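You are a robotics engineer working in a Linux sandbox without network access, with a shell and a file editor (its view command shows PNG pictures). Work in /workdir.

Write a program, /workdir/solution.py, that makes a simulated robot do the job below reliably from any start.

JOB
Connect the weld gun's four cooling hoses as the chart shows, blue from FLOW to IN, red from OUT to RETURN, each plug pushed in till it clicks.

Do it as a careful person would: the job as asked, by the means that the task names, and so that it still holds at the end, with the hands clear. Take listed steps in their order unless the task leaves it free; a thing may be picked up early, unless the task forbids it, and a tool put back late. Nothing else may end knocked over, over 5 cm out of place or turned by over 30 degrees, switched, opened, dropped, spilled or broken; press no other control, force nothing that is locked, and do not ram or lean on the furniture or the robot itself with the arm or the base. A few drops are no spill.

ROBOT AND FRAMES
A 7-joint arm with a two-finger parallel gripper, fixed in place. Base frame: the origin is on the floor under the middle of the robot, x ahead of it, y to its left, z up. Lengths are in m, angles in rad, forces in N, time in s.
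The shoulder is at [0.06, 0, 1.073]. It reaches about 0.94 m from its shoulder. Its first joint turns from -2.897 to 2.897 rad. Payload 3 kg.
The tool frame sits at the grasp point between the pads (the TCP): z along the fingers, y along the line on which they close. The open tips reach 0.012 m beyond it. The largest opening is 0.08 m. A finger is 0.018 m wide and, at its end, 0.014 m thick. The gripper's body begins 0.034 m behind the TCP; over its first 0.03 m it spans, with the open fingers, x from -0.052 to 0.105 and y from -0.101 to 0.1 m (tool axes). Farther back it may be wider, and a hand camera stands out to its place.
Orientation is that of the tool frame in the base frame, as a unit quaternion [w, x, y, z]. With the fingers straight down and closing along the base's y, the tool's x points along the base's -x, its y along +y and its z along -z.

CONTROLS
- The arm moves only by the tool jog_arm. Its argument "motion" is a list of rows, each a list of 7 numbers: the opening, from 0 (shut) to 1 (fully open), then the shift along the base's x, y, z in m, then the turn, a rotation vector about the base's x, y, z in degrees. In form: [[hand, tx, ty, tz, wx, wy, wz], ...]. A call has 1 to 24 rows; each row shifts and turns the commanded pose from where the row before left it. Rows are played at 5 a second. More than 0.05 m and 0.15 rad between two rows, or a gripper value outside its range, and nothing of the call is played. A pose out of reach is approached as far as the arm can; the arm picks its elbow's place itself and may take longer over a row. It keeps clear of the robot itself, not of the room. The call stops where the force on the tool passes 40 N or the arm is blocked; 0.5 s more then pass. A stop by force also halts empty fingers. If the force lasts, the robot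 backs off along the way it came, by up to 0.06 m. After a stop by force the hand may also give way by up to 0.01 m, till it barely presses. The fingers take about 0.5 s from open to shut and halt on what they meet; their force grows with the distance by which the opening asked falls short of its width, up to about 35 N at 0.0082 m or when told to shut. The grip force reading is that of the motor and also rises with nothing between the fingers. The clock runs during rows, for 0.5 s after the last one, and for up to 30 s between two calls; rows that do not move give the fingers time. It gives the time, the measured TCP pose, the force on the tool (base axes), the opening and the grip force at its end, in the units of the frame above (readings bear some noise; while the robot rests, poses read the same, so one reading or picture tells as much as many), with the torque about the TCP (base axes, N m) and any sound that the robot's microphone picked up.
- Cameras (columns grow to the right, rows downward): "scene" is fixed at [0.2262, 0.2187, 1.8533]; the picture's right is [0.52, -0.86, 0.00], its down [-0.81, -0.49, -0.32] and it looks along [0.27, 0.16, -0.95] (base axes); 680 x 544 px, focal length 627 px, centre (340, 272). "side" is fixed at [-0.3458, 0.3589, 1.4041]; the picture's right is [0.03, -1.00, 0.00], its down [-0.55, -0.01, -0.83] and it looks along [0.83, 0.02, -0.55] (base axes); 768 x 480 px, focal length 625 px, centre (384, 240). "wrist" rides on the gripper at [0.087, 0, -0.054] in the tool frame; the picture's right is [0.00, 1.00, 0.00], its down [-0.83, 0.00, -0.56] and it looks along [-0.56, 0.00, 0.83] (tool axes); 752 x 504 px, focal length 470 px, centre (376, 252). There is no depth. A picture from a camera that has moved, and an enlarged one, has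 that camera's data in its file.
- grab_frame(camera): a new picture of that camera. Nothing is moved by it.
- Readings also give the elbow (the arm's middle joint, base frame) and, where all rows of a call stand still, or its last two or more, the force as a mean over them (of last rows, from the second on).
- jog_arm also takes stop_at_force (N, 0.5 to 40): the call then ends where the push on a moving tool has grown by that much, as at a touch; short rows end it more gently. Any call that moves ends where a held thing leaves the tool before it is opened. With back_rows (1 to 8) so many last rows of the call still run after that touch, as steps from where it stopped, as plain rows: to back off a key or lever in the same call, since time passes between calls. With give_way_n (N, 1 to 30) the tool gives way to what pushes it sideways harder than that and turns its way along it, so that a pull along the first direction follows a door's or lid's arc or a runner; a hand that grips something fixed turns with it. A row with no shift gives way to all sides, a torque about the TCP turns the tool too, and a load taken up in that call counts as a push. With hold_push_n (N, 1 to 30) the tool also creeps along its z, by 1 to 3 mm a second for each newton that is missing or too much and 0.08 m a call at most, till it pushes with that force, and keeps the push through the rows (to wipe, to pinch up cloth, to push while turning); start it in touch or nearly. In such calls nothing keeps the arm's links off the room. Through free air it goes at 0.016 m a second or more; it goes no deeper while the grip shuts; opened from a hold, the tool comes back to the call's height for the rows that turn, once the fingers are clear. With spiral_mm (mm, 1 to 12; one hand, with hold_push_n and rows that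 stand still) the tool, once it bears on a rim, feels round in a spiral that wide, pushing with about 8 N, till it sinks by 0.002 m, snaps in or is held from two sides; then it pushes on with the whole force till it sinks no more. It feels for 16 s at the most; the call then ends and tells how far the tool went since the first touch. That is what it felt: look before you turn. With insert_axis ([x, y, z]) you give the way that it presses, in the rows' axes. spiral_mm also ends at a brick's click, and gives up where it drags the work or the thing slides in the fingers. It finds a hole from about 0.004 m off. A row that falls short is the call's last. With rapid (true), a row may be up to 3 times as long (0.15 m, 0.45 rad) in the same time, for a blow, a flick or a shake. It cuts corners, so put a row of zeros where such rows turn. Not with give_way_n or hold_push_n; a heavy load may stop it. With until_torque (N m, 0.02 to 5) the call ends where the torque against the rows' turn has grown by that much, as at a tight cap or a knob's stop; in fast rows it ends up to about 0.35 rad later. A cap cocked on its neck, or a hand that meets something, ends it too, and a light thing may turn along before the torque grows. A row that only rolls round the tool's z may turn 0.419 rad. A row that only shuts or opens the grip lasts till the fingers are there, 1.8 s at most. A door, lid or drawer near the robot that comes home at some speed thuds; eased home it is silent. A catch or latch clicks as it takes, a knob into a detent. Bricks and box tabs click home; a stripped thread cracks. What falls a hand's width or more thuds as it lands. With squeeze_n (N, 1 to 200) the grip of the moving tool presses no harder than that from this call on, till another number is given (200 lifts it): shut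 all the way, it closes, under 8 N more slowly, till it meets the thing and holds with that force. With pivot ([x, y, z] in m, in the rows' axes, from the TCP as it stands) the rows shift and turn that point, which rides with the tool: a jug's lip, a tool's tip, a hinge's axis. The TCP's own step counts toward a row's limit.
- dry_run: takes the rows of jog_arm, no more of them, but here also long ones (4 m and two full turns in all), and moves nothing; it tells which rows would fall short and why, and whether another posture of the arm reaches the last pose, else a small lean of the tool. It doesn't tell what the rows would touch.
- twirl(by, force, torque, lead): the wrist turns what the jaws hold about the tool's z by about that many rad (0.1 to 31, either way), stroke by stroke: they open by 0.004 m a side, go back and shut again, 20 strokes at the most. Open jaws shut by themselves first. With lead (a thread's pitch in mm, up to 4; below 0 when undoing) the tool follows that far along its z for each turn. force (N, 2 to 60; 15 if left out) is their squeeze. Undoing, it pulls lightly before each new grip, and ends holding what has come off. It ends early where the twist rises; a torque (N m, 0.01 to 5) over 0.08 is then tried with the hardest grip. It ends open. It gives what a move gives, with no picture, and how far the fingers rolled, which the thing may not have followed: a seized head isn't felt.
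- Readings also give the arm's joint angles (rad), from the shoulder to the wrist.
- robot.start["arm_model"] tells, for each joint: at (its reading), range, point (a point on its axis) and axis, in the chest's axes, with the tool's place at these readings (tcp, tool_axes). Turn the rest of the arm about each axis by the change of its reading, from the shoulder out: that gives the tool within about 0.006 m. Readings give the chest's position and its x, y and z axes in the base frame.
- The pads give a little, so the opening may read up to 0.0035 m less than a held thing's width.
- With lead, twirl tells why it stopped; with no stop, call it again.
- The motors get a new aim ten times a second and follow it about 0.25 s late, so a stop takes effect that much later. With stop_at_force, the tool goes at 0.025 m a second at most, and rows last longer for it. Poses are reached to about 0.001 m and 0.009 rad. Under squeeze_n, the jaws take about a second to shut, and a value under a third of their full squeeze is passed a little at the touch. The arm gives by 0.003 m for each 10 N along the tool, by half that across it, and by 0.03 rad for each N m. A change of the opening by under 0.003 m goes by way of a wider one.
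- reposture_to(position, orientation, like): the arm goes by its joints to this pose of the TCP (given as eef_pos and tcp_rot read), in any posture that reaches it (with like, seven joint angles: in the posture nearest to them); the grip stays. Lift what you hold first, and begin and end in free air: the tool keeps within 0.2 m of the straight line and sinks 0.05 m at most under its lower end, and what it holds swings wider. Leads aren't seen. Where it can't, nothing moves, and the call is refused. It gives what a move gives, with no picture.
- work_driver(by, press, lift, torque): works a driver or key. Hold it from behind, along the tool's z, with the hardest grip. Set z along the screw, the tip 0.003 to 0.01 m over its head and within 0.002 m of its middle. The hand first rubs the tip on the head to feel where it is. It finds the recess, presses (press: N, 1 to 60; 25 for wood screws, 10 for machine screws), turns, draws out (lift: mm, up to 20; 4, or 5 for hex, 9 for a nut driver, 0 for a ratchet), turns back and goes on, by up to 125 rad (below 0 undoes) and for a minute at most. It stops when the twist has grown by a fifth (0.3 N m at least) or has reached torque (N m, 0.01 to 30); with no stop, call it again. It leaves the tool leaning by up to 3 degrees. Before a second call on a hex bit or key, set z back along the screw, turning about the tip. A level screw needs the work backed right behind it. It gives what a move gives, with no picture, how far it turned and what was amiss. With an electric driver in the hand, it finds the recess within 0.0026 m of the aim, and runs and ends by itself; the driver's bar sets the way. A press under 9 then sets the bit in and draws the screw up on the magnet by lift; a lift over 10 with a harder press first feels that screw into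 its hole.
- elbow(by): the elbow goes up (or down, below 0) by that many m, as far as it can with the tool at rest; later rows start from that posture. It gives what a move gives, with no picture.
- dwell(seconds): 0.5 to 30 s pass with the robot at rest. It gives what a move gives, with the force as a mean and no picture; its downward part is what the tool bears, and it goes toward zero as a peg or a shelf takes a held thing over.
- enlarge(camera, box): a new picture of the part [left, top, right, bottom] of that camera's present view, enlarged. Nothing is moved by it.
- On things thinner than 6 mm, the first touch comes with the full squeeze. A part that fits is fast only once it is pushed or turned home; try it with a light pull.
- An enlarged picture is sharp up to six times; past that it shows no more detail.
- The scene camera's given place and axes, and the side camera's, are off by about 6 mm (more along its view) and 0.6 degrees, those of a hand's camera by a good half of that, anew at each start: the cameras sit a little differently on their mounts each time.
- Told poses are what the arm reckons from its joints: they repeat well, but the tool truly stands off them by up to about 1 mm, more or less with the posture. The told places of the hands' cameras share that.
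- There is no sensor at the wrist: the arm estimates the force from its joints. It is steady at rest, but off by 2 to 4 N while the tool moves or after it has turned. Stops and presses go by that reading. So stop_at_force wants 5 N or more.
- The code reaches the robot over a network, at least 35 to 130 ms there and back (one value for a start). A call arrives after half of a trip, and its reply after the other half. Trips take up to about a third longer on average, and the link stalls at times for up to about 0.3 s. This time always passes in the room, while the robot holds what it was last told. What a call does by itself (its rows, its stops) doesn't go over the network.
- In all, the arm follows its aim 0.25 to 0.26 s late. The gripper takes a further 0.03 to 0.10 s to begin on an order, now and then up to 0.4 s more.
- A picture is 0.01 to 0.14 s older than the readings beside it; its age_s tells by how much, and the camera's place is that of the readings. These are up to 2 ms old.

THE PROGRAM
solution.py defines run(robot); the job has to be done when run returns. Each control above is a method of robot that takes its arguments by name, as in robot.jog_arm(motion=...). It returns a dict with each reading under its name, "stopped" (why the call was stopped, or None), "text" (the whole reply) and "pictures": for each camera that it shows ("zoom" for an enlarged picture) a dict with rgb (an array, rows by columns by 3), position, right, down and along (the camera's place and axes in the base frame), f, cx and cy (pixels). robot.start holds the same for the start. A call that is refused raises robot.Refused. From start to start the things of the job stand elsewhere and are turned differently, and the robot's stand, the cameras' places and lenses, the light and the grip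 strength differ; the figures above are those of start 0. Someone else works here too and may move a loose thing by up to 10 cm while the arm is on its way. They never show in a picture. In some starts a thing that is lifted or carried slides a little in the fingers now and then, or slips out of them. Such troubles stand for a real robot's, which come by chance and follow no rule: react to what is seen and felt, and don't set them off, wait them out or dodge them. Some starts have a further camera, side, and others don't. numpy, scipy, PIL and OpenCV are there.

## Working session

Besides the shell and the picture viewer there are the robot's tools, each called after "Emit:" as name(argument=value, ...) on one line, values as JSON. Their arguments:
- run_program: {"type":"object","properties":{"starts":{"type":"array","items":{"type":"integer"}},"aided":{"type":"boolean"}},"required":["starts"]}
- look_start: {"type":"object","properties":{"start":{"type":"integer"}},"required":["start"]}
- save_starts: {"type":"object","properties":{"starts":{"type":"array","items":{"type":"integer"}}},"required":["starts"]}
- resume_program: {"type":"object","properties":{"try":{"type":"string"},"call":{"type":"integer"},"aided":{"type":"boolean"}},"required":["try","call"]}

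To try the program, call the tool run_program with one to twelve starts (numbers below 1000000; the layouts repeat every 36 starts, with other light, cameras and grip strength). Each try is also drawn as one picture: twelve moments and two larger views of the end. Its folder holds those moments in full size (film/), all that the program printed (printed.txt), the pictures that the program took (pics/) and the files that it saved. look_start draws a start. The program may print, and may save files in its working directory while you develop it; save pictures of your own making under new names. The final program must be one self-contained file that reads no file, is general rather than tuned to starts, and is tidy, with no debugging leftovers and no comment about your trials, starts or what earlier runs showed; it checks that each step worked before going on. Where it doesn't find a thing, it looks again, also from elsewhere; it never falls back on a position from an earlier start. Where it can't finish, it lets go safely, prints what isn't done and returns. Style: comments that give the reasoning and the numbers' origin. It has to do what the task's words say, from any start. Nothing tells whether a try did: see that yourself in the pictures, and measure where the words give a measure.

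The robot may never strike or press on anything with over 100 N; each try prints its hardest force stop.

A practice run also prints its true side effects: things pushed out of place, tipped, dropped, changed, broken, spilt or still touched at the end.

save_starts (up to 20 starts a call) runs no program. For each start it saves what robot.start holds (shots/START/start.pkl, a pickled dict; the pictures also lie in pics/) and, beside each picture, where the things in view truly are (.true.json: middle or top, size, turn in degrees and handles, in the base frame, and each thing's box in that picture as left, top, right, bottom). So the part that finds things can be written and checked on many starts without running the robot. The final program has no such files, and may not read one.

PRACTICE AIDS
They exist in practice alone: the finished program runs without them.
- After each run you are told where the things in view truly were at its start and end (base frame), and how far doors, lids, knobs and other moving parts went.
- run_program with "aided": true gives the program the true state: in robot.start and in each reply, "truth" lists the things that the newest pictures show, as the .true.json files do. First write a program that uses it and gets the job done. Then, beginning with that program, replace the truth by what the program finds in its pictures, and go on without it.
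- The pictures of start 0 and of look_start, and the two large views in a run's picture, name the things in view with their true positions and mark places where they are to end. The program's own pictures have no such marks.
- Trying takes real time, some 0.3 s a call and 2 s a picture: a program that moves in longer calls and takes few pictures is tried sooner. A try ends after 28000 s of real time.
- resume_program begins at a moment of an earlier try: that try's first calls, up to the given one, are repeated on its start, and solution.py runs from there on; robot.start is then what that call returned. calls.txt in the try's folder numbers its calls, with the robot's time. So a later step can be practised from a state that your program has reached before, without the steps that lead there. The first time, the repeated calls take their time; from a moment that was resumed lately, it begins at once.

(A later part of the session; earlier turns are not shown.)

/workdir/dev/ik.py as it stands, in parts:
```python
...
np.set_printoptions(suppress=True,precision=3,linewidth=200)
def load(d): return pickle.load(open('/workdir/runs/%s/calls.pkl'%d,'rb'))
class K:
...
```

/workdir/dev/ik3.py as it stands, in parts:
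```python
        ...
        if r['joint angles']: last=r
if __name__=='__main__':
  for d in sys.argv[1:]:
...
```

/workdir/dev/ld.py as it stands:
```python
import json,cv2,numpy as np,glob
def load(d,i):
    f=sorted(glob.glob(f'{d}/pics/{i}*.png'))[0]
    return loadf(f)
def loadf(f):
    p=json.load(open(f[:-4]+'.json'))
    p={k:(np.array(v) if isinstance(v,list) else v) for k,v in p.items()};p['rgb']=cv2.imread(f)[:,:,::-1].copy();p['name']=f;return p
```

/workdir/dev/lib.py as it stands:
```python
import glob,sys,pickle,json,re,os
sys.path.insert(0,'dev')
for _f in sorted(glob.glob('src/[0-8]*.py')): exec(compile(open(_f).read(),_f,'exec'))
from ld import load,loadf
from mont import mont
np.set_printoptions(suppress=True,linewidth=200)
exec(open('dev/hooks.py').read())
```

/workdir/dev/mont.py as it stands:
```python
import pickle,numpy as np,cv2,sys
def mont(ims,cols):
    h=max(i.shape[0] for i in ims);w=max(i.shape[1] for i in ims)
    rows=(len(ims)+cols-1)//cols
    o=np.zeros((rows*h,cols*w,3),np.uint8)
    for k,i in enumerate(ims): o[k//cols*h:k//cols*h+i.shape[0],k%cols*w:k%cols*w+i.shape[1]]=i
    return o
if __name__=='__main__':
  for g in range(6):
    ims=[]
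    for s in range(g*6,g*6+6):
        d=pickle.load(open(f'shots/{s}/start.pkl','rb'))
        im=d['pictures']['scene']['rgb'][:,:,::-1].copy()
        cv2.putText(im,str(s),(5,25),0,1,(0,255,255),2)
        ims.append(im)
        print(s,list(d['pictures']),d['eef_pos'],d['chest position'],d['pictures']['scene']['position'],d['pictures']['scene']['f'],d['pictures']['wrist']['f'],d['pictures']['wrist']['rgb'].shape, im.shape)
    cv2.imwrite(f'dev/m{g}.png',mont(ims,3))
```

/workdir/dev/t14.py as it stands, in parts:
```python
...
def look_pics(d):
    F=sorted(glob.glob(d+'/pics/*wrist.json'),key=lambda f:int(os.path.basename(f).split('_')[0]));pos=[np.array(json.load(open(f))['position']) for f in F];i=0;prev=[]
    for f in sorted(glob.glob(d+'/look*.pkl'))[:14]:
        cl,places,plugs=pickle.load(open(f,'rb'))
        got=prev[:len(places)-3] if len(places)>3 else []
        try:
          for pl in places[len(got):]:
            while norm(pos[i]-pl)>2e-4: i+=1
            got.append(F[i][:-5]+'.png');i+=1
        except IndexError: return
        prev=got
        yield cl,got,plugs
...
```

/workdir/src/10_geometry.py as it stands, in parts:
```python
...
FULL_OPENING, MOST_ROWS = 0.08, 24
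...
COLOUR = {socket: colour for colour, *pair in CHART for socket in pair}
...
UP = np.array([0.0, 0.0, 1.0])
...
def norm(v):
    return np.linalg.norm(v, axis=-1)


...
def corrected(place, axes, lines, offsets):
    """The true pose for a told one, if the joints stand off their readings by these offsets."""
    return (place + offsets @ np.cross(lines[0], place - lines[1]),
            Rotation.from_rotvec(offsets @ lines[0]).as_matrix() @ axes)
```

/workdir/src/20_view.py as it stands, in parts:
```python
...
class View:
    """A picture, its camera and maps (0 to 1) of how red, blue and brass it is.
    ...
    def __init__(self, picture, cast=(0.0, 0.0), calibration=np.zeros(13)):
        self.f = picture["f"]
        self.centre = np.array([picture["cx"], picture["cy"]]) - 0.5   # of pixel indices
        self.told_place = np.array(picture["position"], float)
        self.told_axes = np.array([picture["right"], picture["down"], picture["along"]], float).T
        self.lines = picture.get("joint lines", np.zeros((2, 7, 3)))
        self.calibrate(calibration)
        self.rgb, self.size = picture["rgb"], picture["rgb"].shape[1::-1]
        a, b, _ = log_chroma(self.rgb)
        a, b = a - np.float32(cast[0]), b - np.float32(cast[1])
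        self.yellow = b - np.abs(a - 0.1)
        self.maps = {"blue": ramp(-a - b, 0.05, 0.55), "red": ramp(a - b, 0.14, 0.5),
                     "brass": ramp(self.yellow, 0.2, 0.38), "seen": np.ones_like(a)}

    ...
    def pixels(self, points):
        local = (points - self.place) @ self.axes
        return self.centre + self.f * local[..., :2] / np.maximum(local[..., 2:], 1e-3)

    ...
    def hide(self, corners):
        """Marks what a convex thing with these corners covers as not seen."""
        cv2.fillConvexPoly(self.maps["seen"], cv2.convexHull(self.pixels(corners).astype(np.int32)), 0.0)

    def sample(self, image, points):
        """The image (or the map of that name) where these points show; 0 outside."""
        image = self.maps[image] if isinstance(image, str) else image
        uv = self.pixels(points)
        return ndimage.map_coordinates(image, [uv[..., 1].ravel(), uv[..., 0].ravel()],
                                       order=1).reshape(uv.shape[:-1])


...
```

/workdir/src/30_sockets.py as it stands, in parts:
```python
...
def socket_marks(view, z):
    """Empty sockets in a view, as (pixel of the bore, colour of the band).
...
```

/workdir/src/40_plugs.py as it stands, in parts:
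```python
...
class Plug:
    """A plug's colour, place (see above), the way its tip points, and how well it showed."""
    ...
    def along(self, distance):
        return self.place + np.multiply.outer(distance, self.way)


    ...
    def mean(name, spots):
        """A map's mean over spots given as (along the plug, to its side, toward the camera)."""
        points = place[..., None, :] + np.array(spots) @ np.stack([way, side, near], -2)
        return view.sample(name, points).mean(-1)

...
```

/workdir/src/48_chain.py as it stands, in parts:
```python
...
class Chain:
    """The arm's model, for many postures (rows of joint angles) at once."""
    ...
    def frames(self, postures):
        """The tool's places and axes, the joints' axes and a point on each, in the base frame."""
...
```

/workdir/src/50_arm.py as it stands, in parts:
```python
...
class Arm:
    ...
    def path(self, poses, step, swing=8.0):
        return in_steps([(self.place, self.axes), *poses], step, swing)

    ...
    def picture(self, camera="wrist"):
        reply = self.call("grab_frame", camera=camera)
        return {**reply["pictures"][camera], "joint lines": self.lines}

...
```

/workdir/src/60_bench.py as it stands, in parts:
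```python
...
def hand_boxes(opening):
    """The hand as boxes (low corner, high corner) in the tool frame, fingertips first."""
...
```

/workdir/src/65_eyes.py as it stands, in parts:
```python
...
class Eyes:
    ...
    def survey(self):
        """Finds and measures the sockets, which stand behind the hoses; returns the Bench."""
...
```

```bash
cd /workdir && sed -n 1128,1633p solution.py
```

```text
# ------------------------------------------------------------------ planning
def stance(place, heading, dip, side):
    """A held plug's place and attitude (see Hold.pose) as one vector, so they can be blended."""
    return np.r_[place, heading, dip, side]


def between(stances):
    """The stances after the first, with halfway ones, so that no turn is over 180 degrees."""
    return [a + (b - a) * share for a, b in zip(stances, stances[1:]) for share in (0.5, 1.0)]


def stretch(pose):
    """The least distance from shoulder to wrist at this pose. By the arm model the wrist is
    0.207 behind the TCP and 0.088 off the tool's axis, and 0.719 at most from the shoulder."""
    x, y, z = (pose[0] - SHOULDER) @ pose[1]
    return np.hypot(np.hypot(x, y) - 0.088, z - 0.207)


def order_of_work(bench):
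    """The sockets in the order in which they are filled.

    The hand is wide and comes from the front, so the RETURN row at the back is done first,
    and of each hose first the end that won't be in the way of the other. The transformer's
    IN stands right behind its OUT. With OUT seated, the hand has room at IN only 70 degrees
    or more off the front; where the arm doesn't reach so far round, both back sockets come first.
    """
    from_side = stance(bench.sockets["transformer IN"], 0, 90, bench.front - 70)
    if stretch(Hold(SLANTS[0], DEEPEST).pose(from_side)) < 0.695:
        order = ["transformer OUT", "RETURN 1", "gun OUT", "RETURN 2", "FLOW 1", "transformer IN"]
    else:
        order = ["gun OUT", "RETURN 2", "transformer IN", "RETURN 1", "FLOW 1", "transformer OUT"]
    return order + ["FLOW 2", "gun IN"]


def retreat(pose, side, share=1.0):
    """The open hand's way off a seated plug: out to its own side, from under the hoses."""
    return pose[0] + share * (0.09 * level(side) + 0.05 * UP), pose[1]


class Pick:
    """A way to take a plug: at that slant in the hand, and spun about its axis by that much."""

    def __init__(self, bench, plug, slant, spin):
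        self.plug, self.spin, self.cost = plug, spin, 0.0
        place, heading, dip = plug.place, bearing(plug.way), 90 - angle(plug.way, -UP)
        if abs(dip) < 10 and abs(plug.along(-0.018)[2] - bench.z - PLUG_RADIUS) < 0.003:
            place, dip = at_height(place, bench.z + PLUG_RADIUS), 0.0             # it lies flat
        elif dip > 80 and len(plug.hose):
            heading, dip = bearing(place - plug.hose[len(plug.hose) // 2]), 90.0  # it stands
        # The last joint's range is centred on the camera 45 degrees off the robot's bearing.
        centre = bench.by_front(bearing(SHOULDER - place)) + 45
        side = centre + wrap(heading + spin - centre)
        self.begin = stance(place, side - spin, dip, side)
        # Take the plug as deep between the pads as the bench lets the fingertips go.
        deep = Hold(slant, DEEPEST)
        pose = deep.pose(self.begin)
        sunk = max(bench.z - box_bottoms(pose, hand_boxes(OPEN)[:2]).min(), 0)
        shallow = DEEPEST + sunk / max(pose[1][2] @ deep.toward_hand, 0.01)
        self.hold = Hold(slant, shallow)
        self.place, self.axes = self.hold.pose(self.begin)
        self.possible = shallow < SHALLOWEST and angle(self.axes[:, 2], -UP) < 65
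        closing = self.axes[:, 1]         # coming in across it, no finger sweeps the plug
        self.way_out = unit(UP - closing * closing[2] + 0.5 * self.axes @ self.hold.toward_hand)
        self.way_in = [bench.above(self.pose(HOVER)), self.pose(HOVER), self.pose()]
        self.lifted = self.begin + stance(LIFT * UP, 0, 0, 0)

    def pose(self, off=0.0):
        return self.place + self.way_out * off, self.axes


class Planner:
    """Chooses grips and ways among the plugs and hoses as they were last seen."""

    def __init__(self, bench, plugs):
        self.bench, self.plugs = bench, plugs

    def others(self, plug):
        """What is in the way of work on this plug's hose: the other hoses, and its seated end."""
        own = [p for p in (plug, plug.mate) if p is not None]
        return ([p for p in self.plugs if p not in own]
                + [Plug(p.colour, p.place, p.way, p.socket) for p in own if p.socket])

    def picks(self, plug, others, slants=SLANTS, spins=range(-120, 121, 15)):
        """The ways to take this plug that leave the hand room, each with its cost."""
        found = [Pick(self.bench, plug, slant, spin) for slant in slants for spin in spins]
        found = [pick for pick in found if pick.possible]
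        for pick in found:
            poses = [pick.pose(off) for off in (0, 0.02, 0.05, HOVER)]
            # A hand that presses on the plug's own hose tips the plug away from the pads.
            own = min(gap(pose, hand_boxes(OPEN), as_balls(plug.hose, HOSE_RADIUS)) for pose in poses)
            pick.cost = (self.bench.crowding(poses, others) + 1.5 * ramp(-own, -0.003, 0.012)
                         + abs(slants[0] - pick.hold.slant) / 10 + (pick.spin / 90) ** 2)
        return [pick for pick in found if pick.cost < np.inf]

    def lay_bearings(self, first, second, others):
        """(cost, bearing) for leaving a hose's free end while its other one is in `first`:
        best in the open in front of the units, even if it strays."""
        bench = self.bench
        toward = bench.waiting_side(first, second)

        def cost(aim):
            total = abs(aim - toward) / 90
            for way in aim + np.array([-15, 0, 15]):
                place = at_height(bench.sockets[first] + FREE_REACH * level(way), bench.z + 0.013)
                pose = Hold(SLANTS[0]).pose(stance(place, way, 45, way))
                total += min(bench.crowding([pose], others), 5) / 3
            return total

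        aims = bench.front + np.sign(toward - bench.front) * np.arange(20, 61, 10)
        return [(cost(aim), aim) for aim in aims]

    def turns_about(self, first, last):
        """Whether a hanging hose passes the units' side as its plug's heading goes first to last."""
        return (first - self.bench.front) * (last - self.bench.front) < 0

    def carry(self, pick, socket, heading, dip, side):
        """Stances from the pick to just over the socket, where the plug is to come in on
        that heading and dip. The spin (side less heading) never passes 180 degrees on the way,
        for there the hand would sweep its own hose along."""
        bench, goal, mate = self.bench, self.bench.sockets[socket], pick.plug.mate
        place, (first, _, first_side) = pick.lifted[:3], pick.lifted[3:]
        last = side - wrap(side - heading)

        def high(point, height, *attitude):
            return stance(at_height(point, bench.z + height), *attitude)

        if mate is not None and mate.socket:
            # Go round the seated end by the front, and come in from the hand's side.
            near = goal + 0.06 * level(side)
            bearings = [bench.by_front(bearing(p - mate.place)) for p in (place, near)]
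            halfway = mate.place + 0.18 * level(np.mean(bearings))
            way = [high(place, SWING, first, 50, first_side),
                   high(halfway, SWING, (first + last) / 2, dip, (first_side + side) / 2),
                   high(near, SWING, last, dip + 5, side)]
        else:
            way = [high(place - 0.08 * level(first), CRANE, first, 40, first_side)]
            if self.turns_about(first, last):
                # Turn well in front of the units, the hose hanging steeply so that it misses them.
                spot = bench.point(((place + goal) / 2 - bench.middle) @ bench.right, -0.25)
                way += [high(spot, CRANE + 0.08, first, 15, first),
                        high(spot, CRANE + 0.08, last, 25, (last + side) / 2)]
            # Set the hanging end down at its place first, then go on to the socket.
            near = goal - (FREE_REACH - HANG_REACH) * level(last) + 0.02 * level(side)
            way += [high(near, CRANE, last, dip, side), high(near, 0.16, last, (dip + 85) / 2, side)]
        return [pick.lifted, *way, stance(goal + POISE * UP, last, 90, side)]

    def routes(self, pick, hold, socket, headings, lead=()):
        """Ten good but unlike Ways into the socket after the poses in `lead`, each with the
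        hand's side. `headings` are the (cost, heading) on which the hose may come in."""
        bench, goal, others = self.bench, self.bench.sockets[socket], self.others(pick.plug)
        options = {}
        for side, (extra, heading), dip in itertools.product(bench.front + np.arange(-100, 101, 5),
                                                             headings, (55, 75)):
            home, spin = hold.pose(stance(goal, 0, 90, side)), abs(wrap(side - heading))
            if spin > 135 or stretch(home) > 0.716:       # the hand in its hose's way, or too far
                continue
            stances = self.carry(pick, socket, heading, dip, side)
            poses = [*map(hold.pose, between(stances)), (home[0] - 0.003 * UP, home[1])]
            cost = (bench.crowding([*poses[-3:-1], home, retreat(home, side, 0.5)], others) + extra
                    + 0.5 * (spin / 90) ** 4 + 0.5 * (wrap(side - bearing(SHOULDER - goal)) / 90) ** 2
                    + 2 * ramp(stretch(home), 0.69, 0.716)
                    # A steeper plug takes the wrist off the shoulder, so the elbow needn't go back.
                    + (dip - 55) / 50 + ramp(-stretch(hold.pose(stances[-3])), -0.42, -0.35))
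            if cost < np.inf:
                options[side, heading, dip] = [cost, Way(cost, [*lead, *poses], side)]
        found = []
        for _ in range(min(len(options), 10)):
            best = min(options, key=lambda key: options[key][0])
            found.append(options.pop(best)[1])
            for key, option in options.items():
                option[0] += 0.2 * np.sum(np.abs(np.subtract(key, best)) < 8)
        return found

    def ways_to_seated(self, plug):
        """Ways to bring the open hand round a plug in its socket, each with the hand's side.
        It never comes from under the plug's own hose, nor bends one at its root (a cost of 4)."""
        bench, others, ways = self.bench, [p for p in self.plugs if p is not plug], []
        arch = bench.heading(plug.socket, PARTNER[plug.socket])
        for slant, side in itertools.product((42, 48), bench.front + np.arange(-100, 101, 5)):
            home = Hold(slant, DEEPEST).pose(stance(plug.place, 0, 90, side))
            poses = [retreat(home, side, share) for share in (1.0, 0.6, 0.3, 0.0)]
            cost = bench.crowding(poses, others) + (wrap(side - bearing(SHOULDER - plug.place)) / 90) ** 2
            if cost < 4 and abs(wrap(side - arch)) > 60:
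                ways.append(Way(cost, [bench.above(poses[0]), *poses], side))
        return ways

    def open_spot(self, plug, others):
        """(cost, Plug): a loose plug as it would lie with most room round it, near where it is.
        The free strip of bench runs from 0.12 to 0.29 in front of the manifold's middle."""
        bench, found = self.bench, []
        outward = 1 if (plug.place - plug.hose[-1]) @ bench.right > 0 else -1
        for pull, ahead in itertools.product((0.0, 0.06, 0.12), np.arange(-0.14, -0.25, -0.025)):
            rightward = np.clip((plug.place - bench.middle) @ bench.right + outward * pull, -0.42, 0.42)
            spot = Plug(plug.colour, bench.point(rightward, ahead, PLUG_RADIUS), outward * bench.right)
            place, axes = Pick(bench, spot, SLANTS[0], 0).pose()
            poses = [(place + stray * bench.ahead, axes) for stray in (-0.012, 0, 0.012)]
            room, distance = bench.crowding(poses, others), norm(spot.place - plug.place)
            found.append((min(room, 6) + 3 * distance + 2 * (distance < 0.025), spot))
        return min(found, key=lambda option: option[0])

    def draws(self, plug, partner):
        """Ways to draw this plug's hose into the open, as (pick, poses).

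        The upright hand takes the hose itself, if need be askew; it fits where the slanting
        one doesn't. A loose plug goes to an open spot, a half-seated hose round its socket.
        """
        bench, others, count, found = self.bench, self.others(plug), len(plug.hose), []
        if plug.socket:
            extra, aim = min(self.lay_bearings(plug.socket, partner, others))
        else:
            extra, spot = self.open_spot(plug, others)
        for k in range(count // 2, count - 2, 2) if plug.socket else range(1, count // 2 + 1, 2):
            point, along, share = plug.hose[k], unit(plug.hose[k + 1] - plug.hose[k - 1]), k / count
            if point[2] < bench.z + 0.01:
                point, along = at_height(point, bench.z + 0.004), level(bearing(along))
            if plug.socket:
                # About the arch that a half-seated hose takes by itself, so it springs little.
                end = at_height(plug.place + 0.25 * share * level(aim), bench.z + 0.035 + 0.3 * (1 - share))
                swing, slack = wrap(aim - bearing(along)), 1 - share
            else:
                end = spot.along(-norm(plug.place - point)) + 0.004 * UP
                swing, slack = wrap(bearing(spot.way) - bearing(plug.place - point)), share
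            for skew, flip in itertools.product((0, -20, 20, -40, 40), (0, 180)):
                way = turn(UP, skew + flip) @ along
                slants = np.clip(90 - angle(way, -UP) + np.array([0, 20, -20, 40]), -20, 40)
                piece = Plug(plug.colour, point + GRIP_BACK * way, way)   # taken as a plug would be
                for pick in self.picks(piece, others, slants, (0,)):
                    pick.cost += angle(pick.axes[:, 2], -UP) / 20
                    pick.cost += extra + 3 * slack + abs(skew) / 40       # a near end follows best
                    heading, dip, side = pick.begin[3:] + np.array([1, 0, 1]) * (swing - skew / 2)
                    way = turn(UP, heading - pick.begin[3]) @ pick.plug.way
                    poses = self.hop(pick, stance(end + GRIP_BACK * way, heading, dip, side))
                    if plug.socket:       # never so far from the seated plug as to tug at it
                        root = plug.hose[0]
                        leash = max(norm(point - root), 0.75 * share * HOSE_LENGTH)
                        poses = [(root + unit(p - root) * min(norm(p - root), leash), axes)
                                 for p, axes in poses]
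                    found.append((pick, poses))
        return found

    def hop(self, pick, end):
        """Poses from a pick up, across and down to that stance, high enough to clear the units."""
        z = max(pick.begin[2], end[2], self.bench.z + 0.04) + 0.08
        across = [np.r_[at_height(s, z), s[3:]] for s in (pick.begin, (pick.begin + end) / 2, end)]
        return [pick.hold.pose(s) for s in (*across, end + stance(0.02 * UP, 0, 0, 0), end)]


# ----------------------------------------------------------------------- job
class Job:
    """Does the steps, checks each, and keeps account of what is done."""

    def __init__(self, robot):
        self.arm = Arm(robot)
        self.eyes = Eyes(self.arm)
        self.bench = None
        self.clicked = set()              # sockets whose plug was heard to click home
        self.pressed = {}                 # sockets whose plug stood out: was it pushed home again?
        self.misses = []                  # places where a grip came to nothing
        self.dead_ends = 0                # looks in a row that showed nothing to take
        self.trail = []                   # poses that the thing in the hand has come along

    def work(self):
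        """Seats plug after plug, each from a fresh look, so a step that fails is planned anew."""
        self.bench = self.eyes.survey()
        order = order_of_work(self.bench)
        for _ in range(40):               # eight plugs, and room for moved and dropped ones
            try:
                socket = next((name for name in order if name not in self.clicked), None)
                if socket is not None:
                    self.connect(socket)
                elif self.inspect():
                    return
            except SETBACKS as trouble:
                print("trying again:", trouble)
                self.let_go()
                if self.dead_ends > 3:
                    raise
        raise Trouble("too many steps failed")

    def look_round(self, rightward):
        """Looks at that part of the bench, checks the seated plugs and returns a Planner."""
        self.eyes.look_round(self.bench, rightward)
        seated = [Plug(colour, self.bench.sockets[name], -UP, name)
                  for name, colour in COLOUR.items() if name in self.clicked]
        gone = {plug.socket for plug in seated if self.eyes.is_gone(plug)}
        if gone:
            self.clicked -= gone
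            raise Trouble("no plug shows any more in " + ", ".join(sorted(gone)))
        return Planner(self.bench, self.eyes.plugs(self.bench, seated))

    def missed(self, place):
        """How often a grip there has come to nothing."""
        return sum(norm(place - miss) < 0.02 for miss in self.misses)

    def connect(self, socket):
        """Seats in the socket the free end of the partner's hose, or an end of a loose one."""
        bench, colour, partner = self.bench, COLOUR[socket], PARTNER[socket]
        anchored = partner in self.clicked
        inward = bench.heading(partner, socket)
        if not anchored:
            inward = bench.by_front(bench.waiting_side(socket, partner) + 180)
        # A free end lies between its two sockets. Of loose plugs, one that already points the
        # way the hose is to come in needn't be turned about; the outer ones have most room.
        middle = ((bench.sockets[socket] + bench.sockets[partner]) / 2 - bench.middle) @ bench.right
        first = middle if anchored else 0.2 * np.sign(inward - bench.front)
        first *= (1.0, 1.6, 0.4)[self.dead_ends % 3]      # after a dead end, look from elsewhere
        least_room = -0.1 * (len(self.misses) + self.dead_ends)   # at need, the arm finds a way itself
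        self.eyes.views = []
        for rightward, limit in ((first, 4.0 if anchored else 1.5), (-first, 7.0)):
            planner = self.look_round(rightward)
            ends = [p for p in planner.plugs if p.colour == colour and not p.socket
                    and (p.mate and p.mate.socket) == (partner if anchored else None)]
            picks = [pick for p in ends for pick in planner.picks(p, planner.others(p))]
            for pick in picks:
                pick.cost += 1.5 * self.missed(pick.plug.place)
            # Where a finger would land on another hose, it is better to draw this one out first.
            picks = [pick for pick in picks if pick.cost < (5.0 if anchored else 3.5) + 2 * self.dead_ends]
            for pick in picks:
                pick.cost += 2 * (not anchored and planner.turns_about(pick.begin[3], inward))
            for pick in sorted((p for p in picks if p.cost < limit), key=lambda p: p.cost)[:10]:
                lead = [*pick.way_in, pick.hold.pose(pick.lifted)]
                if not (self.arm.chain.ways_to_begin(in_steps(lead, 0.04))[1] > 0).any():
                    continue              # no posture reaches this grip
                headings = [(0.0, inward)]
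                if not anchored:
                    lays = planner.lay_bearings(socket, partner, planner.others(pick.plug))
                    headings = [(cost, aim + 180) for cost, aim in lays]
                if self.arm.set_out(planner.routes(pick, pick.hold, socket, headings, lead), least_room):
                    return self.fetch(planner, pick, socket, headings)
        hoses = [p for p in planner.plugs if p.socket == partner] if anchored else ends
        return self.draw_out(planner, hoses, socket)

    def fetch(self, planner, pick, socket, headings):
        """Takes the plug, after a last look in case it was moved, and carries and seats it."""
        arm, plug = self.arm, pick.plug
        self.misses.append(plug.place)                    # till it is seated
        arm.opening = OPEN
        arm.move(pick.pose(HOVER))
        if not self.eyes.second_look(self.bench, plug):
            raise Trouble("the plug is no longer where it was seen")
        pick = Pick(self.bench, plug, pick.hold.slant, pick.spin)
        self.take(pick, ON_PLUG)
        self.carry([pick.hold.pose(pick.lifted)], stop_at_force=SNAG)
        hold = self.eyes.hold(plug.colour)
        if hold is None:
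            raise Trouble("no plug shows squarely between the pads")
        way = arm.choose(planner.routes(pick, hold, socket, headings))
        if way is None:
            raise Trouble("the plug sits in the hand so that it can't be seated")
        self.carry(way.poses[:-1])
        self.seat(plug.colour, hold, socket, way.detail, planner.others(plug))
        self.misses, self.dead_ends = [], 0

    def take(self, pick, widths):
        """Goes down by feel and grips; the opening must then read between these widths."""
        arm = self.arm
        arm.move(pick.pose(0.03), step=0.015)
        if arm.feel_to(pick.pose()) > 0.004:
            raise Trouble("the hand met something on its way down")
        width = arm.grip(0.0)
        if not widths[0] < width < widths[1]:
            raise Trouble("the fingers shut to %.1f mm, not on one plug or hose" % (width * 1000))
        self.trail = [pick.pose()]

    def carry(self, poses, **guard):
        """Moves what is held, and keeps the way in mind for laying it back."""
        self.trail += poses
        self.arm.move(*poses, step=0.025, **guard)

    def remeasure(self, colour, hold, goal, side):
        """How the plug sits now, over its socket; it may have slid in the pads on the way.
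        A changed reading is taken again before another background, till two agree."""
        found = [hold]
        for swing in (0, 4, -4, 8):
            if swing:
                swung = stance(goal + (POISE + 0.015) * UP, 0, 90, side + swing)
                self.arm.move(found[-1].pose(swung), step=0.01)
            hold = self.eyes.hold(colour)
            if hold is not None:
                if any(norm(hold.place - other.place) < 0.002 for other in found):
                    return hold
                found.append(hold)
        raise Trouble("no plug shows squarely between the pads")

    def seat(self, colour, hold, socket, side, others):
        """Stands the held plug over the socket, pushes it in till it clicks and leaves it."""
        arm, goal = self.arm, self.bench.sockets[socket]

        def upright(height):
            return hold.pose(stance(goal + height * UP, 0, 90, side))

        for _ in range(3):
            arm.settle(upright(POISE))
            hold = self.remeasure(colour, hold, goal, side)
            if self.bench.crowding([upright(0.0)], others, least=0.0005) == np.inf:
                raise Trouble("the plug has slid so that the hand has no room at " + socket)
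            arm.settle(upright(NIPPLE + 0.004))
            heard = self.push(spiral_mm=5)
            if arm.place[2] < upright(NIPPLE / 2)[0][2]:
                heard += self.push()      # a plug that went in askew sticks 1 or 2 mm short at first
            if "snap" in heard.rpartition("pop")[2]:      # it clicked in, and not out again
                self.clicked.add(socket)
                return self.leave(side)
            if arm.reading["width"] < ON_PLUG[0]:
                raise Trouble("the plug left the fingers at " + socket)
            arm.move((arm.place + (NIPPLE + 0.004) * UP, arm.axes), step=0.005)
        raise Trouble("the plug didn't click into " + socket)

    def push(self, **feel):
        """Pushes the held plug down; returns what was heard."""
        reply = self.arm.call("jog_arm", motion=self.arm.still(4), hold_push_n=PUSH,
                              insert_axis=[0, 0, -1], **feel)
        return str(reply.get("heard"))

    def leave(self, side):
        """Lets go of a seated plug and goes up clear of the hoses."""
        arm, self.trail = self.arm, []
        arm.grip(OPEN)
        place, axes = retreat((arm.place, arm.axes), side)
        inward = 0.04 * level(bearing(SHOULDER - place))                  # or the arm may be stretched
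        with contextlib.suppress(OutOfReach):
            arm.move((place, axes), step=0.02)
        arm.move((at_height(arm.place + inward, self.bench.z + TRAVEL), axes), step=0.03)

    def inspect(self):
        """A tug at a hose can draw a plug out a little without a sound. Pushes such a one home
        again, once for each socket; tells whether there was none left to push."""
        arm, self.eyes.views = self.arm, []
        planner = self.look_round(0.0)
        for plug in self.eyes.proud(self.bench, [p for p in planner.plugs if p.socket]):
            if plug.socket in self.pressed:
                continue
            self.pressed[plug.socket] = False
            way = arm.set_out(planner.ways_to_seated(plug))
            if way is not None:
                arm.opening = OPEN
                arm.move(*way.poses[1:3], step=0.025)
                if arm.feel_to(way.poses[-1]) < 0.004 and ON_PLUG[0] < arm.grip(0.0) < ON_PLUG[1]:
                    self.push()
                    self.pressed[plug.socket] = True
                self.leave(way.detail)
            return False
        return True

    def draw_out(self, planner, plugs, socket):
        """Moves one of these plugs' hoses into the open, since no plug can be taken as it lies."""
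        arm = self.arm
        ways = [Way(pick.cost + 2 * self.missed(pick.plug.place), [*pick.way_in, *poses], pick)
                for plug in plugs for pick, poses in planner.draws(plug, socket)]
        way = arm.set_out(sorted(ways, key=lambda way: way.cost)[:20])
        if way is None:
            self.misses, self.dead_ends = [], self.dead_ends + 1
            raise Trouble("no hose for %s can be seen where the hand can take it" % socket)
        pick = way.detail
        *poses, end = way.poses[len(pick.way_in):]
        self.misses.append(pick.plug.place)
        arm.opening = OPEN
        arm.move(pick.pose(HOVER))
        self.take(pick, ON_HOSE)
        self.carry(poses, stop_at_force=SNAG)
        arm.feel_to(end)
        self.trail = []
        arm.grip(OPEN)
        # A hose that springs back clings to a finger; it comes off on the way back.
        back = [(place - 0.05 * axes[:, 2], axes) for place, axes in poses[::-1]]
        arm.move(*back, step=0.025, stop_at_force=SNAG)
        self.let_go()

    def let_go(self):
        """Takes what the hand still holds back to where it lay, opens and goes up clear."""
        arm, trail = self.arm, self.trail
        self.trail = []
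        if trail and arm.reading["width"] > ON_HOSE[0]:
            with contextlib.suppress(Trouble):
                arm.move(*trail[max(arm.nearest(trail) - 1, 1):0:-1], step=0.025, stop_at_force=SNAG)
            arm.edge_to(trail[1][0])
            arm.edge_to(trail[0][0] + 0.003 * UP)
        arm.grip(max(OPEN, arm.opening))
        with contextlib.suppress(Trouble):
            if arm.place[2] < self.bench.z + SWING:
                arm.feel_to((arm.place - 0.06 * arm.axes[:, 2] + 0.02 * UP, arm.axes))
            self.rise_free()

    def rise_free(self):
        """Goes up by feel. A hose that is felt to hang on the fingers is shaken off, with
        them wide open and pointing down."""
        arm = self.arm
        for _ in range(3):
            arm.feel_to((at_height(arm.place, max(arm.place[2], self.bench.z + TRAVEL + 0.05)), arm.axes))
            if not arm.reading["stopped"]:
                return
            arm.opening = FULL_OPENING
            place = arm.place + 0.05 * level(bearing(arm.reading["force"]))
            axes = turn(np.cross(arm.axes[:, 2], -UP) + 1e-9, angle(arm.axes[:, 2], -UP)) @ arm.axes
            arm.move(*[(place, turn(UP, twist) @ axes) for twist in (0, 80, -80, 0)])


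def run(robot):
    job = Job(robot)
    try:
        job.work()
    except SETBACKS as trouble:
        print("giving up:", trouble)
    left = ["%s hose %s - %s" % hose for hose in CHART if not job.clicked.issuperset(hose[1:])]
    left += ["the plug in %s may not be home" % name for name, home in job.pressed.items() if not home]
    print("not done: " + "; ".join(left) if left else "all four hoses are connected")
```

```bash
cd /workdir && cat dev/hooks.py; cat dev/post.sh dev/sum.sh dev/t20.py; grep -n DEV src/*.py | cut -c1-170; ls runs/058_start7229 | head -20; grep -l "no plug shows any more" runs/*/printed.txt; nproc
```

```text
import pickle
np.set_printoptions(suppress=True, linewidth=200)
_N = [0]
_J = []
def dev_reply(control, r, a):
    _N[0] += 1
    _J.append((control, a, {k: r.get(k) for k in ('joint angles', 'eef_pos', 'tcp_rot', 'stopped', 'text', 'time', 'force', 'moment', 'elbow', 'width')}))
    extra = {k: v for k, v in r.items() if k in ('heard',) or 'reach' in k}
    if control == 'dry_run':
        if 'would fall short' in r['text']: print('      dry', _N[0], r['text'][:110].replace('\n', ' '))
    elif (r.get('stopped') and 'sank' not in r['stopped']) or (extra and extra != {'heard': 'snap'}):
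        print('      call', _N[0], r.get('time'), control, (r.get('stopped') or '')[:90], extra, r.get('force'), r.get('eef_pos'))
    elif control == 'jog_arm' and norm(r['force']) > 11 and not r.get('stopped') and 'hold_push_n' not in a:
        print('      call', _N[0], 'force', r['force'])
def uvh(b, p): return (np.array([b.right, b.ahead, UP]) @ (p - b.middle) * 1000).round().astype(int)
def dev_survey(eyes, b, support):
    print(' survey', b.middle.round(4), round(b.front, 1), (eyes.calibration * 1000).round(1), support, np.round(eyes.cast, 2))
    pickle.dump((b.sockets, eyes.calibration, eyes.cast), open('survey.pkl', 'wb'))
_K = [0]
def dev_plugs(eyes, b, plugs):
    _K[0] += 1
    print('  look', _K[0], 'call', _N[0])
    for i, p in enumerate(plugs):
        if p.socket and p.mate and p.mate.socket: continue
        print('    ', i, p.colour, p.socket or '%s head %.0f dip %.0f sc %.2f' % (uvh(b, p.place), wrap(bearing(p.way) - b.front - 90), 90 - angle(p.way, -UP), p.score), *(('mate', plugs.index(p.mate)) if p.mate else ('end', uvh(b, p.hose[-1]))))
    if eyes.arm is not None:
        pickle.dump(([p.socket for p in plugs if p.socket], [v.told_place for v in eyes.views], [(p.colour, p.place, p.way, p.socket, p.hose) for p in plugs]), open('look%02d.pkl' % _K[0], 'wb'))
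def dev_hold(eyes, h):
    print('   hold', _N[0], h and 'slant %.1f back %.1f shallow %.1f y %.1f res %.2f' % (h.slant, h.place @ h.way * 1000, -h.place @ h.toward_hand * 1000, h.raw[0][1] * 1000, h.raw[1]), eyes.arm.reading['width'], np.round(eyes.arm.reading['joint angles'], 1))
_run = run
def run(robot):
    import io
    buf = io.StringIO()
    try:
        with contextlib.redirect_stdout(buf): _run(robot)
    finally:
        pickle.dump(({k: v for k, v in robot.start.items() if k != 'pictures'}, _J), open('calls.pkl', 'wb'))
        open('log.txt', 'w').write(buf.getvalue())
        print('\n'.join([l[:110] for l in buf.getvalue().split('\n') if l[:1] not in ' ='][-8:]))
#!/bin/bash
# one line per start: per step room at set out / after the pick
cd /workdir
for d in runs/$1_*; do echo -n "${d#runs/*_} "; grep "^==\|set out\|refused\|choose\| dry \|out of reach" $d/log.txt | grep -v ' elbow ' | sed -E "s/^== \('[a-z]+', '(.)[a-zA-Z]* (.).*/|\1\2/; s/^== None.*/|/; s/.*set out ([0-9]+) .* room (.*)/\1:\2/; s/.*choose \[\(([0-9]+), [^,]*, ([^)]*)\).*/>\1:\2/; s/.*refused.*/REF/; s/.* dry .*/DRY/; s/.*out of reach.*/OOR/; s/0\././" | tr '\n' ' '; echo; done
#!/bin/bash
cd /workdir
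for d in runs/$1_*; do echo -n "${d#runs/} y:"; grep -o ' y [-0-9.]*' $d/log.txt | awk '{s+=$2;n++} END{printf "%.2f ", s/n}'; grep SEAT $d/log.txt | sed 's/.*\] \[\([-0-9.]*\), \([-0-9.]*\), \([-0-9.]*\)\] \[.*/\1 \2 \3/' | awk '{printf "%.1f/%.0f ", sqrt($1*$1+$2*$2)*1000,-$3*1000}'; echo " oor $(grep -c 'out of reach' $d/log.txt) dry $(grep -c ' dry ' $d/log.txt) looks $(grep -c '  look' $d/log.txt)"; done
exec(open('dev/lib.py').read())
d=sys.argv[1]
ims=[cv2.resize(cv2.imread(glob.glob(d+'/pics/%03d_*.png'%int(k))[0]),(600,402)) for k in sys.argv[2:]]
cv2.imwrite('dev/v.png',mont(ims,min(3,len(ims))))
src/45_hoses.py:57:    print("   at end", [round(p.score, 2) for p in found])  #DEV
src/45_hoses.py:136:    hold.raw = fit.x, np.median(np.abs(fit.fun)), columns, rows, left, right, rim  #DEV
src/50_arm.py:32:        dev_reply(control, reply, arguments)  #DEV
src/50_arm.py:99:            print("dry refused")  #DEV
src/50_arm.py:107:        print("      choose", [(int(k), round(float(ways[k].cost), 1), round(float(rooms[k]), 2)) for k in order[:3]])  #DEV
src/50_arm.py:116:            print("   reposture refused", np.round(like, 1))  #DEV
src/50_arm.py:134:                print("      room %d cost %.1f room %.2f" % (k, cost, rooms.max(initial=-9)))  #DEV
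src/50_arm.py:140:                print("      set out", k, np.round(posture, 1), "off %.2f" % norm(posture - self.posture[0]), "room %.2f" % self.chain.room(self.posture
src/65_eyes.py:82:        dev_survey(self, Bench(sockets), support)  #DEV
src/65_eyes.py:106:        dev_plugs(self, bench, plugs)  #DEV
src/65_eyes.py:122:        print("   PROUD", [(p.socket, (np.array(g) * 1000).round(1).tolist()) for p, g in zip(seated, gaps)])  #DEV
src/65_eyes.py:131:        print("   refit", ((found.place - plug.place) * 1000).round(1), round(angle(plug.way, found.way), 1), plug_score(view, found.colour, found.plac
src/65_eyes.py:151:        dev_hold(self, hold)  #DEV
src/70_job.py:22:                print("==", socket and (COLOUR[socket], socket, PARTNER[socket]), self.arm.reading["time"])  #DEV
src/70_job.py:74:            print("   picks", [(planner.plugs.index(p.plug), p.hold.slant, p.spin, round(float(p.cost), 2)) for p in sorted(picks, key=lambda p: p.cost)[
src/70_job.py:105:        print("   route side %.0f" % (way.detail - self.bench.front - 90))  #DEV
src/70_job.py:155:            print("   SEAT", socket, ((arm.place + arm.axes @ hold.place - goal) * 1000).round(1), arm.reading.get("the tool went since the first touch"
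src/70_job.py:158:                print("      again", heard, ((arm.place + arm.axes @ hold.place - goal) * 1000).round(1), arm.reading["force"])  #DEV
src/70_job.py:194:                print("press", plug.socket, round(way.detail - self.bench.front - 90))  #DEV
src/70_job.py:215:        print("draw", uvh(self.bench, pick.begin[:3]), pick.begin[3:].round(), uvh(self.bench, end[0]), pick.hold.slant, round(pick.cost, 2))  #DEV
src/70_job.py:252:            print("hooked")  #DEV
calls.pkl
calls.txt
film
film.png
log.txt
look01.pkl
look02.pkl
look03.pkl
look04.pkl
look05.pkl
look06.pkl
look07.pkl
look08.pkl
look09.pkl
look10.pkl
look11.pkl
look12.pkl
look13.pkl
look14.pkl
look15.pkl
runs/011_start2/printed.txt
runs/060_start396032/printed.txt
2
```

```bash
cd /workdir && cat dev/lib.py; grep -l "look%02d\|look[0-9*]*.pkl" dev/*.py; ls runs/*/look01.pkl | wc -l; cat runs/060_start396032/pics/229_wrist.json; cat dev/inject.py
```

```text
import glob,sys,pickle,json,re,os
sys.path.insert(0,'dev')
for _f in sorted(glob.glob('src/[0-8]*.py')): exec(compile(open(_f).read(),_f,'exec'))
from ld import load,loadf
from mont import mont
np.set_printoptions(suppress=True,linewidth=200)
exec(open('dev/hooks.py').read())
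dev/hooks.py
dev/looks.py
dev/t12.py
dev/t14.py
dev/t21.py
dev/t25.py
121
{"position": [0.2723, 0.5173, 1.2806], "right": [-0.7146, 0.6981, 0.0442], "down": [0.67, 0.6648, 0.3301], "along": [0.2011, 0.2655, -0.9429], "f": 469.5, "cx": 376.0, "cy": 252.0, "age_s": 0.115}

_move = Arm.move
_carry = Job.carry
_rng = np.random.default_rng()
_count = [0]
def carry(self, poses, **guard):
    if len(poses) > 5 and not guard and _count[0] < 4 and _rng.random() < 0.35:
        _count[0] += 1
        k = int(_rng.integers(1, len(poses)))
        self.trail += poses
        self.arm.move(*poses[:k], step=0.025)
        print('INJECT drop at', k, 'of', len(poses), uvh(self.bench, self.arm.place))
        self.arm.grip(0.03); self.arm.call('dwell', seconds=1.0); self.arm.grip(0.0)
        self.arm.move(*poses[k:], step=0.025)
    else:
        _carry(self, poses, **guard)
Job.carry = carry
```

```bash
cd /workdir && cat dev/looks.py dev/ld.py; cat dev/t25.py; ls -d runs/05[0-9]_* | cut -d_ -f1 | uniq -c
```

```text
# looks.py rundir scale k...
exec(open('dev/lib.py').read())
d=sys.argv[1];sc=float(sys.argv[2]);ims=[]
s,mt,cast=pickle.load(open(d+'/survey.pkl','rb'))
def look_pics(d,k):
    F=sorted(glob.glob(d+'/pics/*wrist.json'),key=lambda f:int(os.path.basename(f).split('_')[0]));pos=[np.array(json.load(open(f))['position']) for f in F];i=0;prev=[]
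    for kk in range(1,k+1):
        cl,places,plugs=pickle.load(open(d+'/look%02d.pkl'%kk,'rb'))
        got=prev[:len(places)-3] if len(places)>3 else []
        for pl in places[len(got):]:
            while norm(pos[i]-pl)>2e-4: i+=1
            got.append(F[i][:-5]+'.png');i+=1
        prev=got
    return cl,got,plugs
for k in sys.argv[3:]:
    cl,fs,plugs=look_pics(d,int(k))
    for f in fs:
        p=loadf(f);v=View(p,cast,mt);im=p['rgb'][:,:,::-1].copy()
        for i,(c,pl,w,so,hose) in enumerate(plugs):
            if len(hose): cv2.polylines(im,[v.pixels(hose).round().astype(np.int32)],False,(0,255,0),1)
            cv2.putText(im,str(i),tuple(v.pixels(pl+w*.02).astype(int).tolist()),0,.6,(0,255,255),2)
        cv2.putText(im,'%s look %s'%(os.path.basename(f),k),(5,20),0,.6,(0,255,255),2)
        ims.append(cv2.resize(im,None,fx=sc,fy=sc,interpolation=cv2.INTER_AREA))
cv2.imwrite('dev/v1.png',mont(ims,3))
import json,cv2,numpy as np,glob
def load(d,i):
    f=sorted(glob.glob(f'{d}/pics/{i}*.png'))[0]
    return loadf(f)
def loadf(f):
    p=json.load(open(f[:-4]+'.json'))
    p={k:(np.array(v) if isinstance(v,list) else v) for k,v in p.items()};p['rgb']=cv2.imread(f)[:,:,::-1].copy();p['name']=f;return p
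exec(open('dev/lib.py').read())
d='runs/030_start26';s,mt,cast=pickle.load(open(d+'/survey.pkl','rb'));b=Bench(s)
order=[n for c,*p in CHART for n in p]
for k,so in enumerate(order):
    if k<2: continue
    cl,_,pl=pickle.load(open(d+'/look%02d.pkl'%(k+1),'rb'));P=[]
    for c,p,w,sk,h in pl:
        if sk:
            q=Plug(c,p,w,sk);P.append(q)
            if not(k%2 and sk==order[k-1]): q.hose=h
    print(so)
    for H in (Hold(40,.008),Hold(40,.005)):
      o=[]
      for side in range(-190,11,10):
        pose=H.pose(stance(s[so],0,90,b.front+90+side));B=hand_boxes(OPEN)
        if b.crowding([pose],P)==np.inf: continue
        root=gap(pose,B,as_balls([p.along(np.linspace(-.034,-.056,5)) for p in P],.003));hose=min(gap(pose,B,as_balls(p.hose,.003)) for p in P)
        o.append('%d:%.0f/%.0f'%(side,root*1e3,hose*1e3))
      print('   ',*o)
      8 runs/050
      4 runs/051
      6 runs/052
      1 runs/053
      1 runs/054
      1 runs/055
      1 runs/056
     10 runs/057
     12 runs/058
      1 runs/059
```

```bash
cd /workdir && cat > dev/t30.py <<'E'
# per-view features of every socket in every look, with whether a plug was seated there
exec(open('dev/lib.py').read())
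def views_of(d):
    s,mt,cast=pickle.load(open(d+'/survey.pkl','rb'))
    start,J=pickle.load(open(d+'/calls.pkl','rb'));ch=Chain(start)
    F=sorted(glob.glob(d+'/pics/*wrist.json'),key=lambda f:int(os.path.basename(f).split('_')[0]))[1:]
    last={};G=[]
    for c,a,r in J:
        last={**last,**{k:v for k,v in r.items() if v is not None}}
        if c=='grab_frame' and a['camera']=='wrist': G.append(last)
    assert len(G)==len(F),(len(G),len(F))
    pos=[np.array(json.load(open(f))['position']) for f in F];i=0;prev=[]
    for lk in sorted(glob.glob(d+'/look*.pkl')):
        cl,places,plugs=pickle.load(open(lk,'rb'))
        got=prev[:len(places)-3] if len(places)>3 else []
        for pl in places[len(got):]:
            while norm(pos[i]-pl)>2e-4: i+=1
            p=loadf(F[i][:-5]+'.png');r=G[i];i+=1
            p['joint lines']=np.vstack(ch.frames(np.array([r['joint angles']]))[2:])
            v=View(p,cast,mt);v.name=p['name']
            pla,ax=corrected(np.array(r['eef_pos']),Rotation.from_quat(np.roll(r['tcp_rot'],-1)).as_matrix(),v.lines,mt[6:])
            for low,high in hand_boxes(FULL_OPENING)[:4]: v.hide(pla+np.array(list(itertools.product(*zip(low,high))))@ax.T)
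            got.append(v)
        prev=got
        yield lk,s,cl,got
if __name__=='__main__':
  out=[]
  for d in sys.argv[2:]:
    try:
      for lk,s,cl,views in views_of(d):
        z=np.mean([p[2] for p in s.values()])
        for v in views:
            if not hasattr(v,'marks'): v.marks=socket_marks(v,z)
        for n,p in s.items():
            plug=Plug(COLOUR[n],p,-UP,n);sl=plug.along(np.linspace(-.027,-.012,6));oth='red' if COLOUR[n]=='blue' else 'blue'
            f=[(v.sample(COLOUR[n],sl).mean(),v.sample(oth,sl).mean(),min([norm(px-v.pixels(p)) for px,_ in v.marks],default=99),os.path.basename(v.name)) for v in views if v.sample('seen',sl).min()>.99]
            out.append((lk,n,n in cl,f))
    except Exception as e: print(d,'fail',repr(e))
  pickle.dump(out,open(sys.argv[1],'wb'))
E
(time python3 dev/t30.py dev/gone_a.pkl runs/058_* runs/052_* ) > /tmp/a.txt 2>&1 &
(time python3 dev/t30.py dev/gone_b.pkl runs/057_* runs/050_* runs/051_*) > /tmp/b.txt 2>&1; wait; cat /tmp/a.txt /tmp/b.txt
```

```text
real	2m50.431s
user	2m41.380s
sys	0m2.661s

real	3m15.918s
user	3m4.309s
sys	0m3.170s
```

```bash
cd /workdir && cat > dev/t31.py <<'E'
import pickle,numpy as np,collections
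D=pickle.load(open('dev/gone_a.pkl','rb'))+pickle.load(open('dev/gone_b.pkl','rb'))
S=[d for d in D if d[2]];Em=[d for d in D if not d[2]]
print(len(S),len(Em))
old=lambda f: len(f)>1 and np.median([x[0] for x in f])<.2
print('seated: lowest median shares',sorted((round(float(np.median([x[0] for x in d[3]])),2),d[1]) for d in S if len(d[3])>1)[:10])
print('seated: nearest marks',sorted((round(float(x[2]),1),round(float(x[0]),2),d[0][5:],d[1],x[3]) for d in S for x in d[3])[:8])
m=np.array([x[2] for d in Em for x in d[3]]);print('empty marks px',np.percentile(m[m<10],[50,90,99,100]),(m<3).mean())
for name,rule in (('old',old),('bare>=1',lambda f:sum(x[2]<3 for x in f)>=1),('bare>=2',lambda f:sum(x[2]<3 for x in f)>=2)):
    E2=[d for d in Em if len(d[3])>1]
    print(name,'false',sum(rule(d[3]) for d in S),'found %.3f'%np.mean([rule(d[3]) for d in E2]),collections.Counter(d[1] for d in E2 if not rule(d[3])))
E
python3 dev/t31.py
```

```text
2457 2295
seated: lowest median shares [(0.28, 'transformer IN'), (0.3, 'transformer IN'), (0.5, 'transformer IN'), (0.5, 'transformer IN'), (0.55, 'transformer OUT'), (0.57, 'transformer IN'), (0.58, 'transformer OUT'), (0.59, 'transformer OUT'), (0.63, 'transformer IN'), (0.64, 'transformer IN')]
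seated: nearest marks [(3.8, 0.99, '051_start4/look23.pkl', 'transformer IN', '488_wrist.png'), (31.0, 1.0, '051_start4/look08.pkl', 'gun OUT', '239_wrist.png'), (31.0, 1.0, '051_start4/look09.pkl', 'gun OUT', '239_wrist.png'), (31.6, 1.0, '050_start32/look08.pkl', 'gun OUT', '235_wrist.png'), (31.6, 1.0, '050_start32/look09.pkl', 'gun OUT', '235_wrist.png'), (32.4, 1.0, '050_start32/look10.pkl', 'gun OUT', '266_wrist.png'), (33.0, 1.0, '057_start7210/look07.pkl', 'gun OUT', '214_wrist.png'), (33.0, 1.0, '057_start7218/look06.pkl', 'gun OUT', '203_wrist.png')]
empty marks px [0.30702678 0.58333607 0.87085711 1.70258829] 0.8099236641221375
old false 0 found 0.995 Counter({'gun IN': 10})
bare>=1 false 0 found 0.994 Counter({'transformer IN': 6, 'gun IN': 2, 'FLOW 1': 2, 'RETURN 2': 2})
bare>=2 false 0 found 0.957 Counter({'gun IN': 36, 'transformer IN': 32, 'FLOW 1': 9, 'FLOW 2': 7, 'RETURN 2': 5, 'RETURN 1': 3})
```

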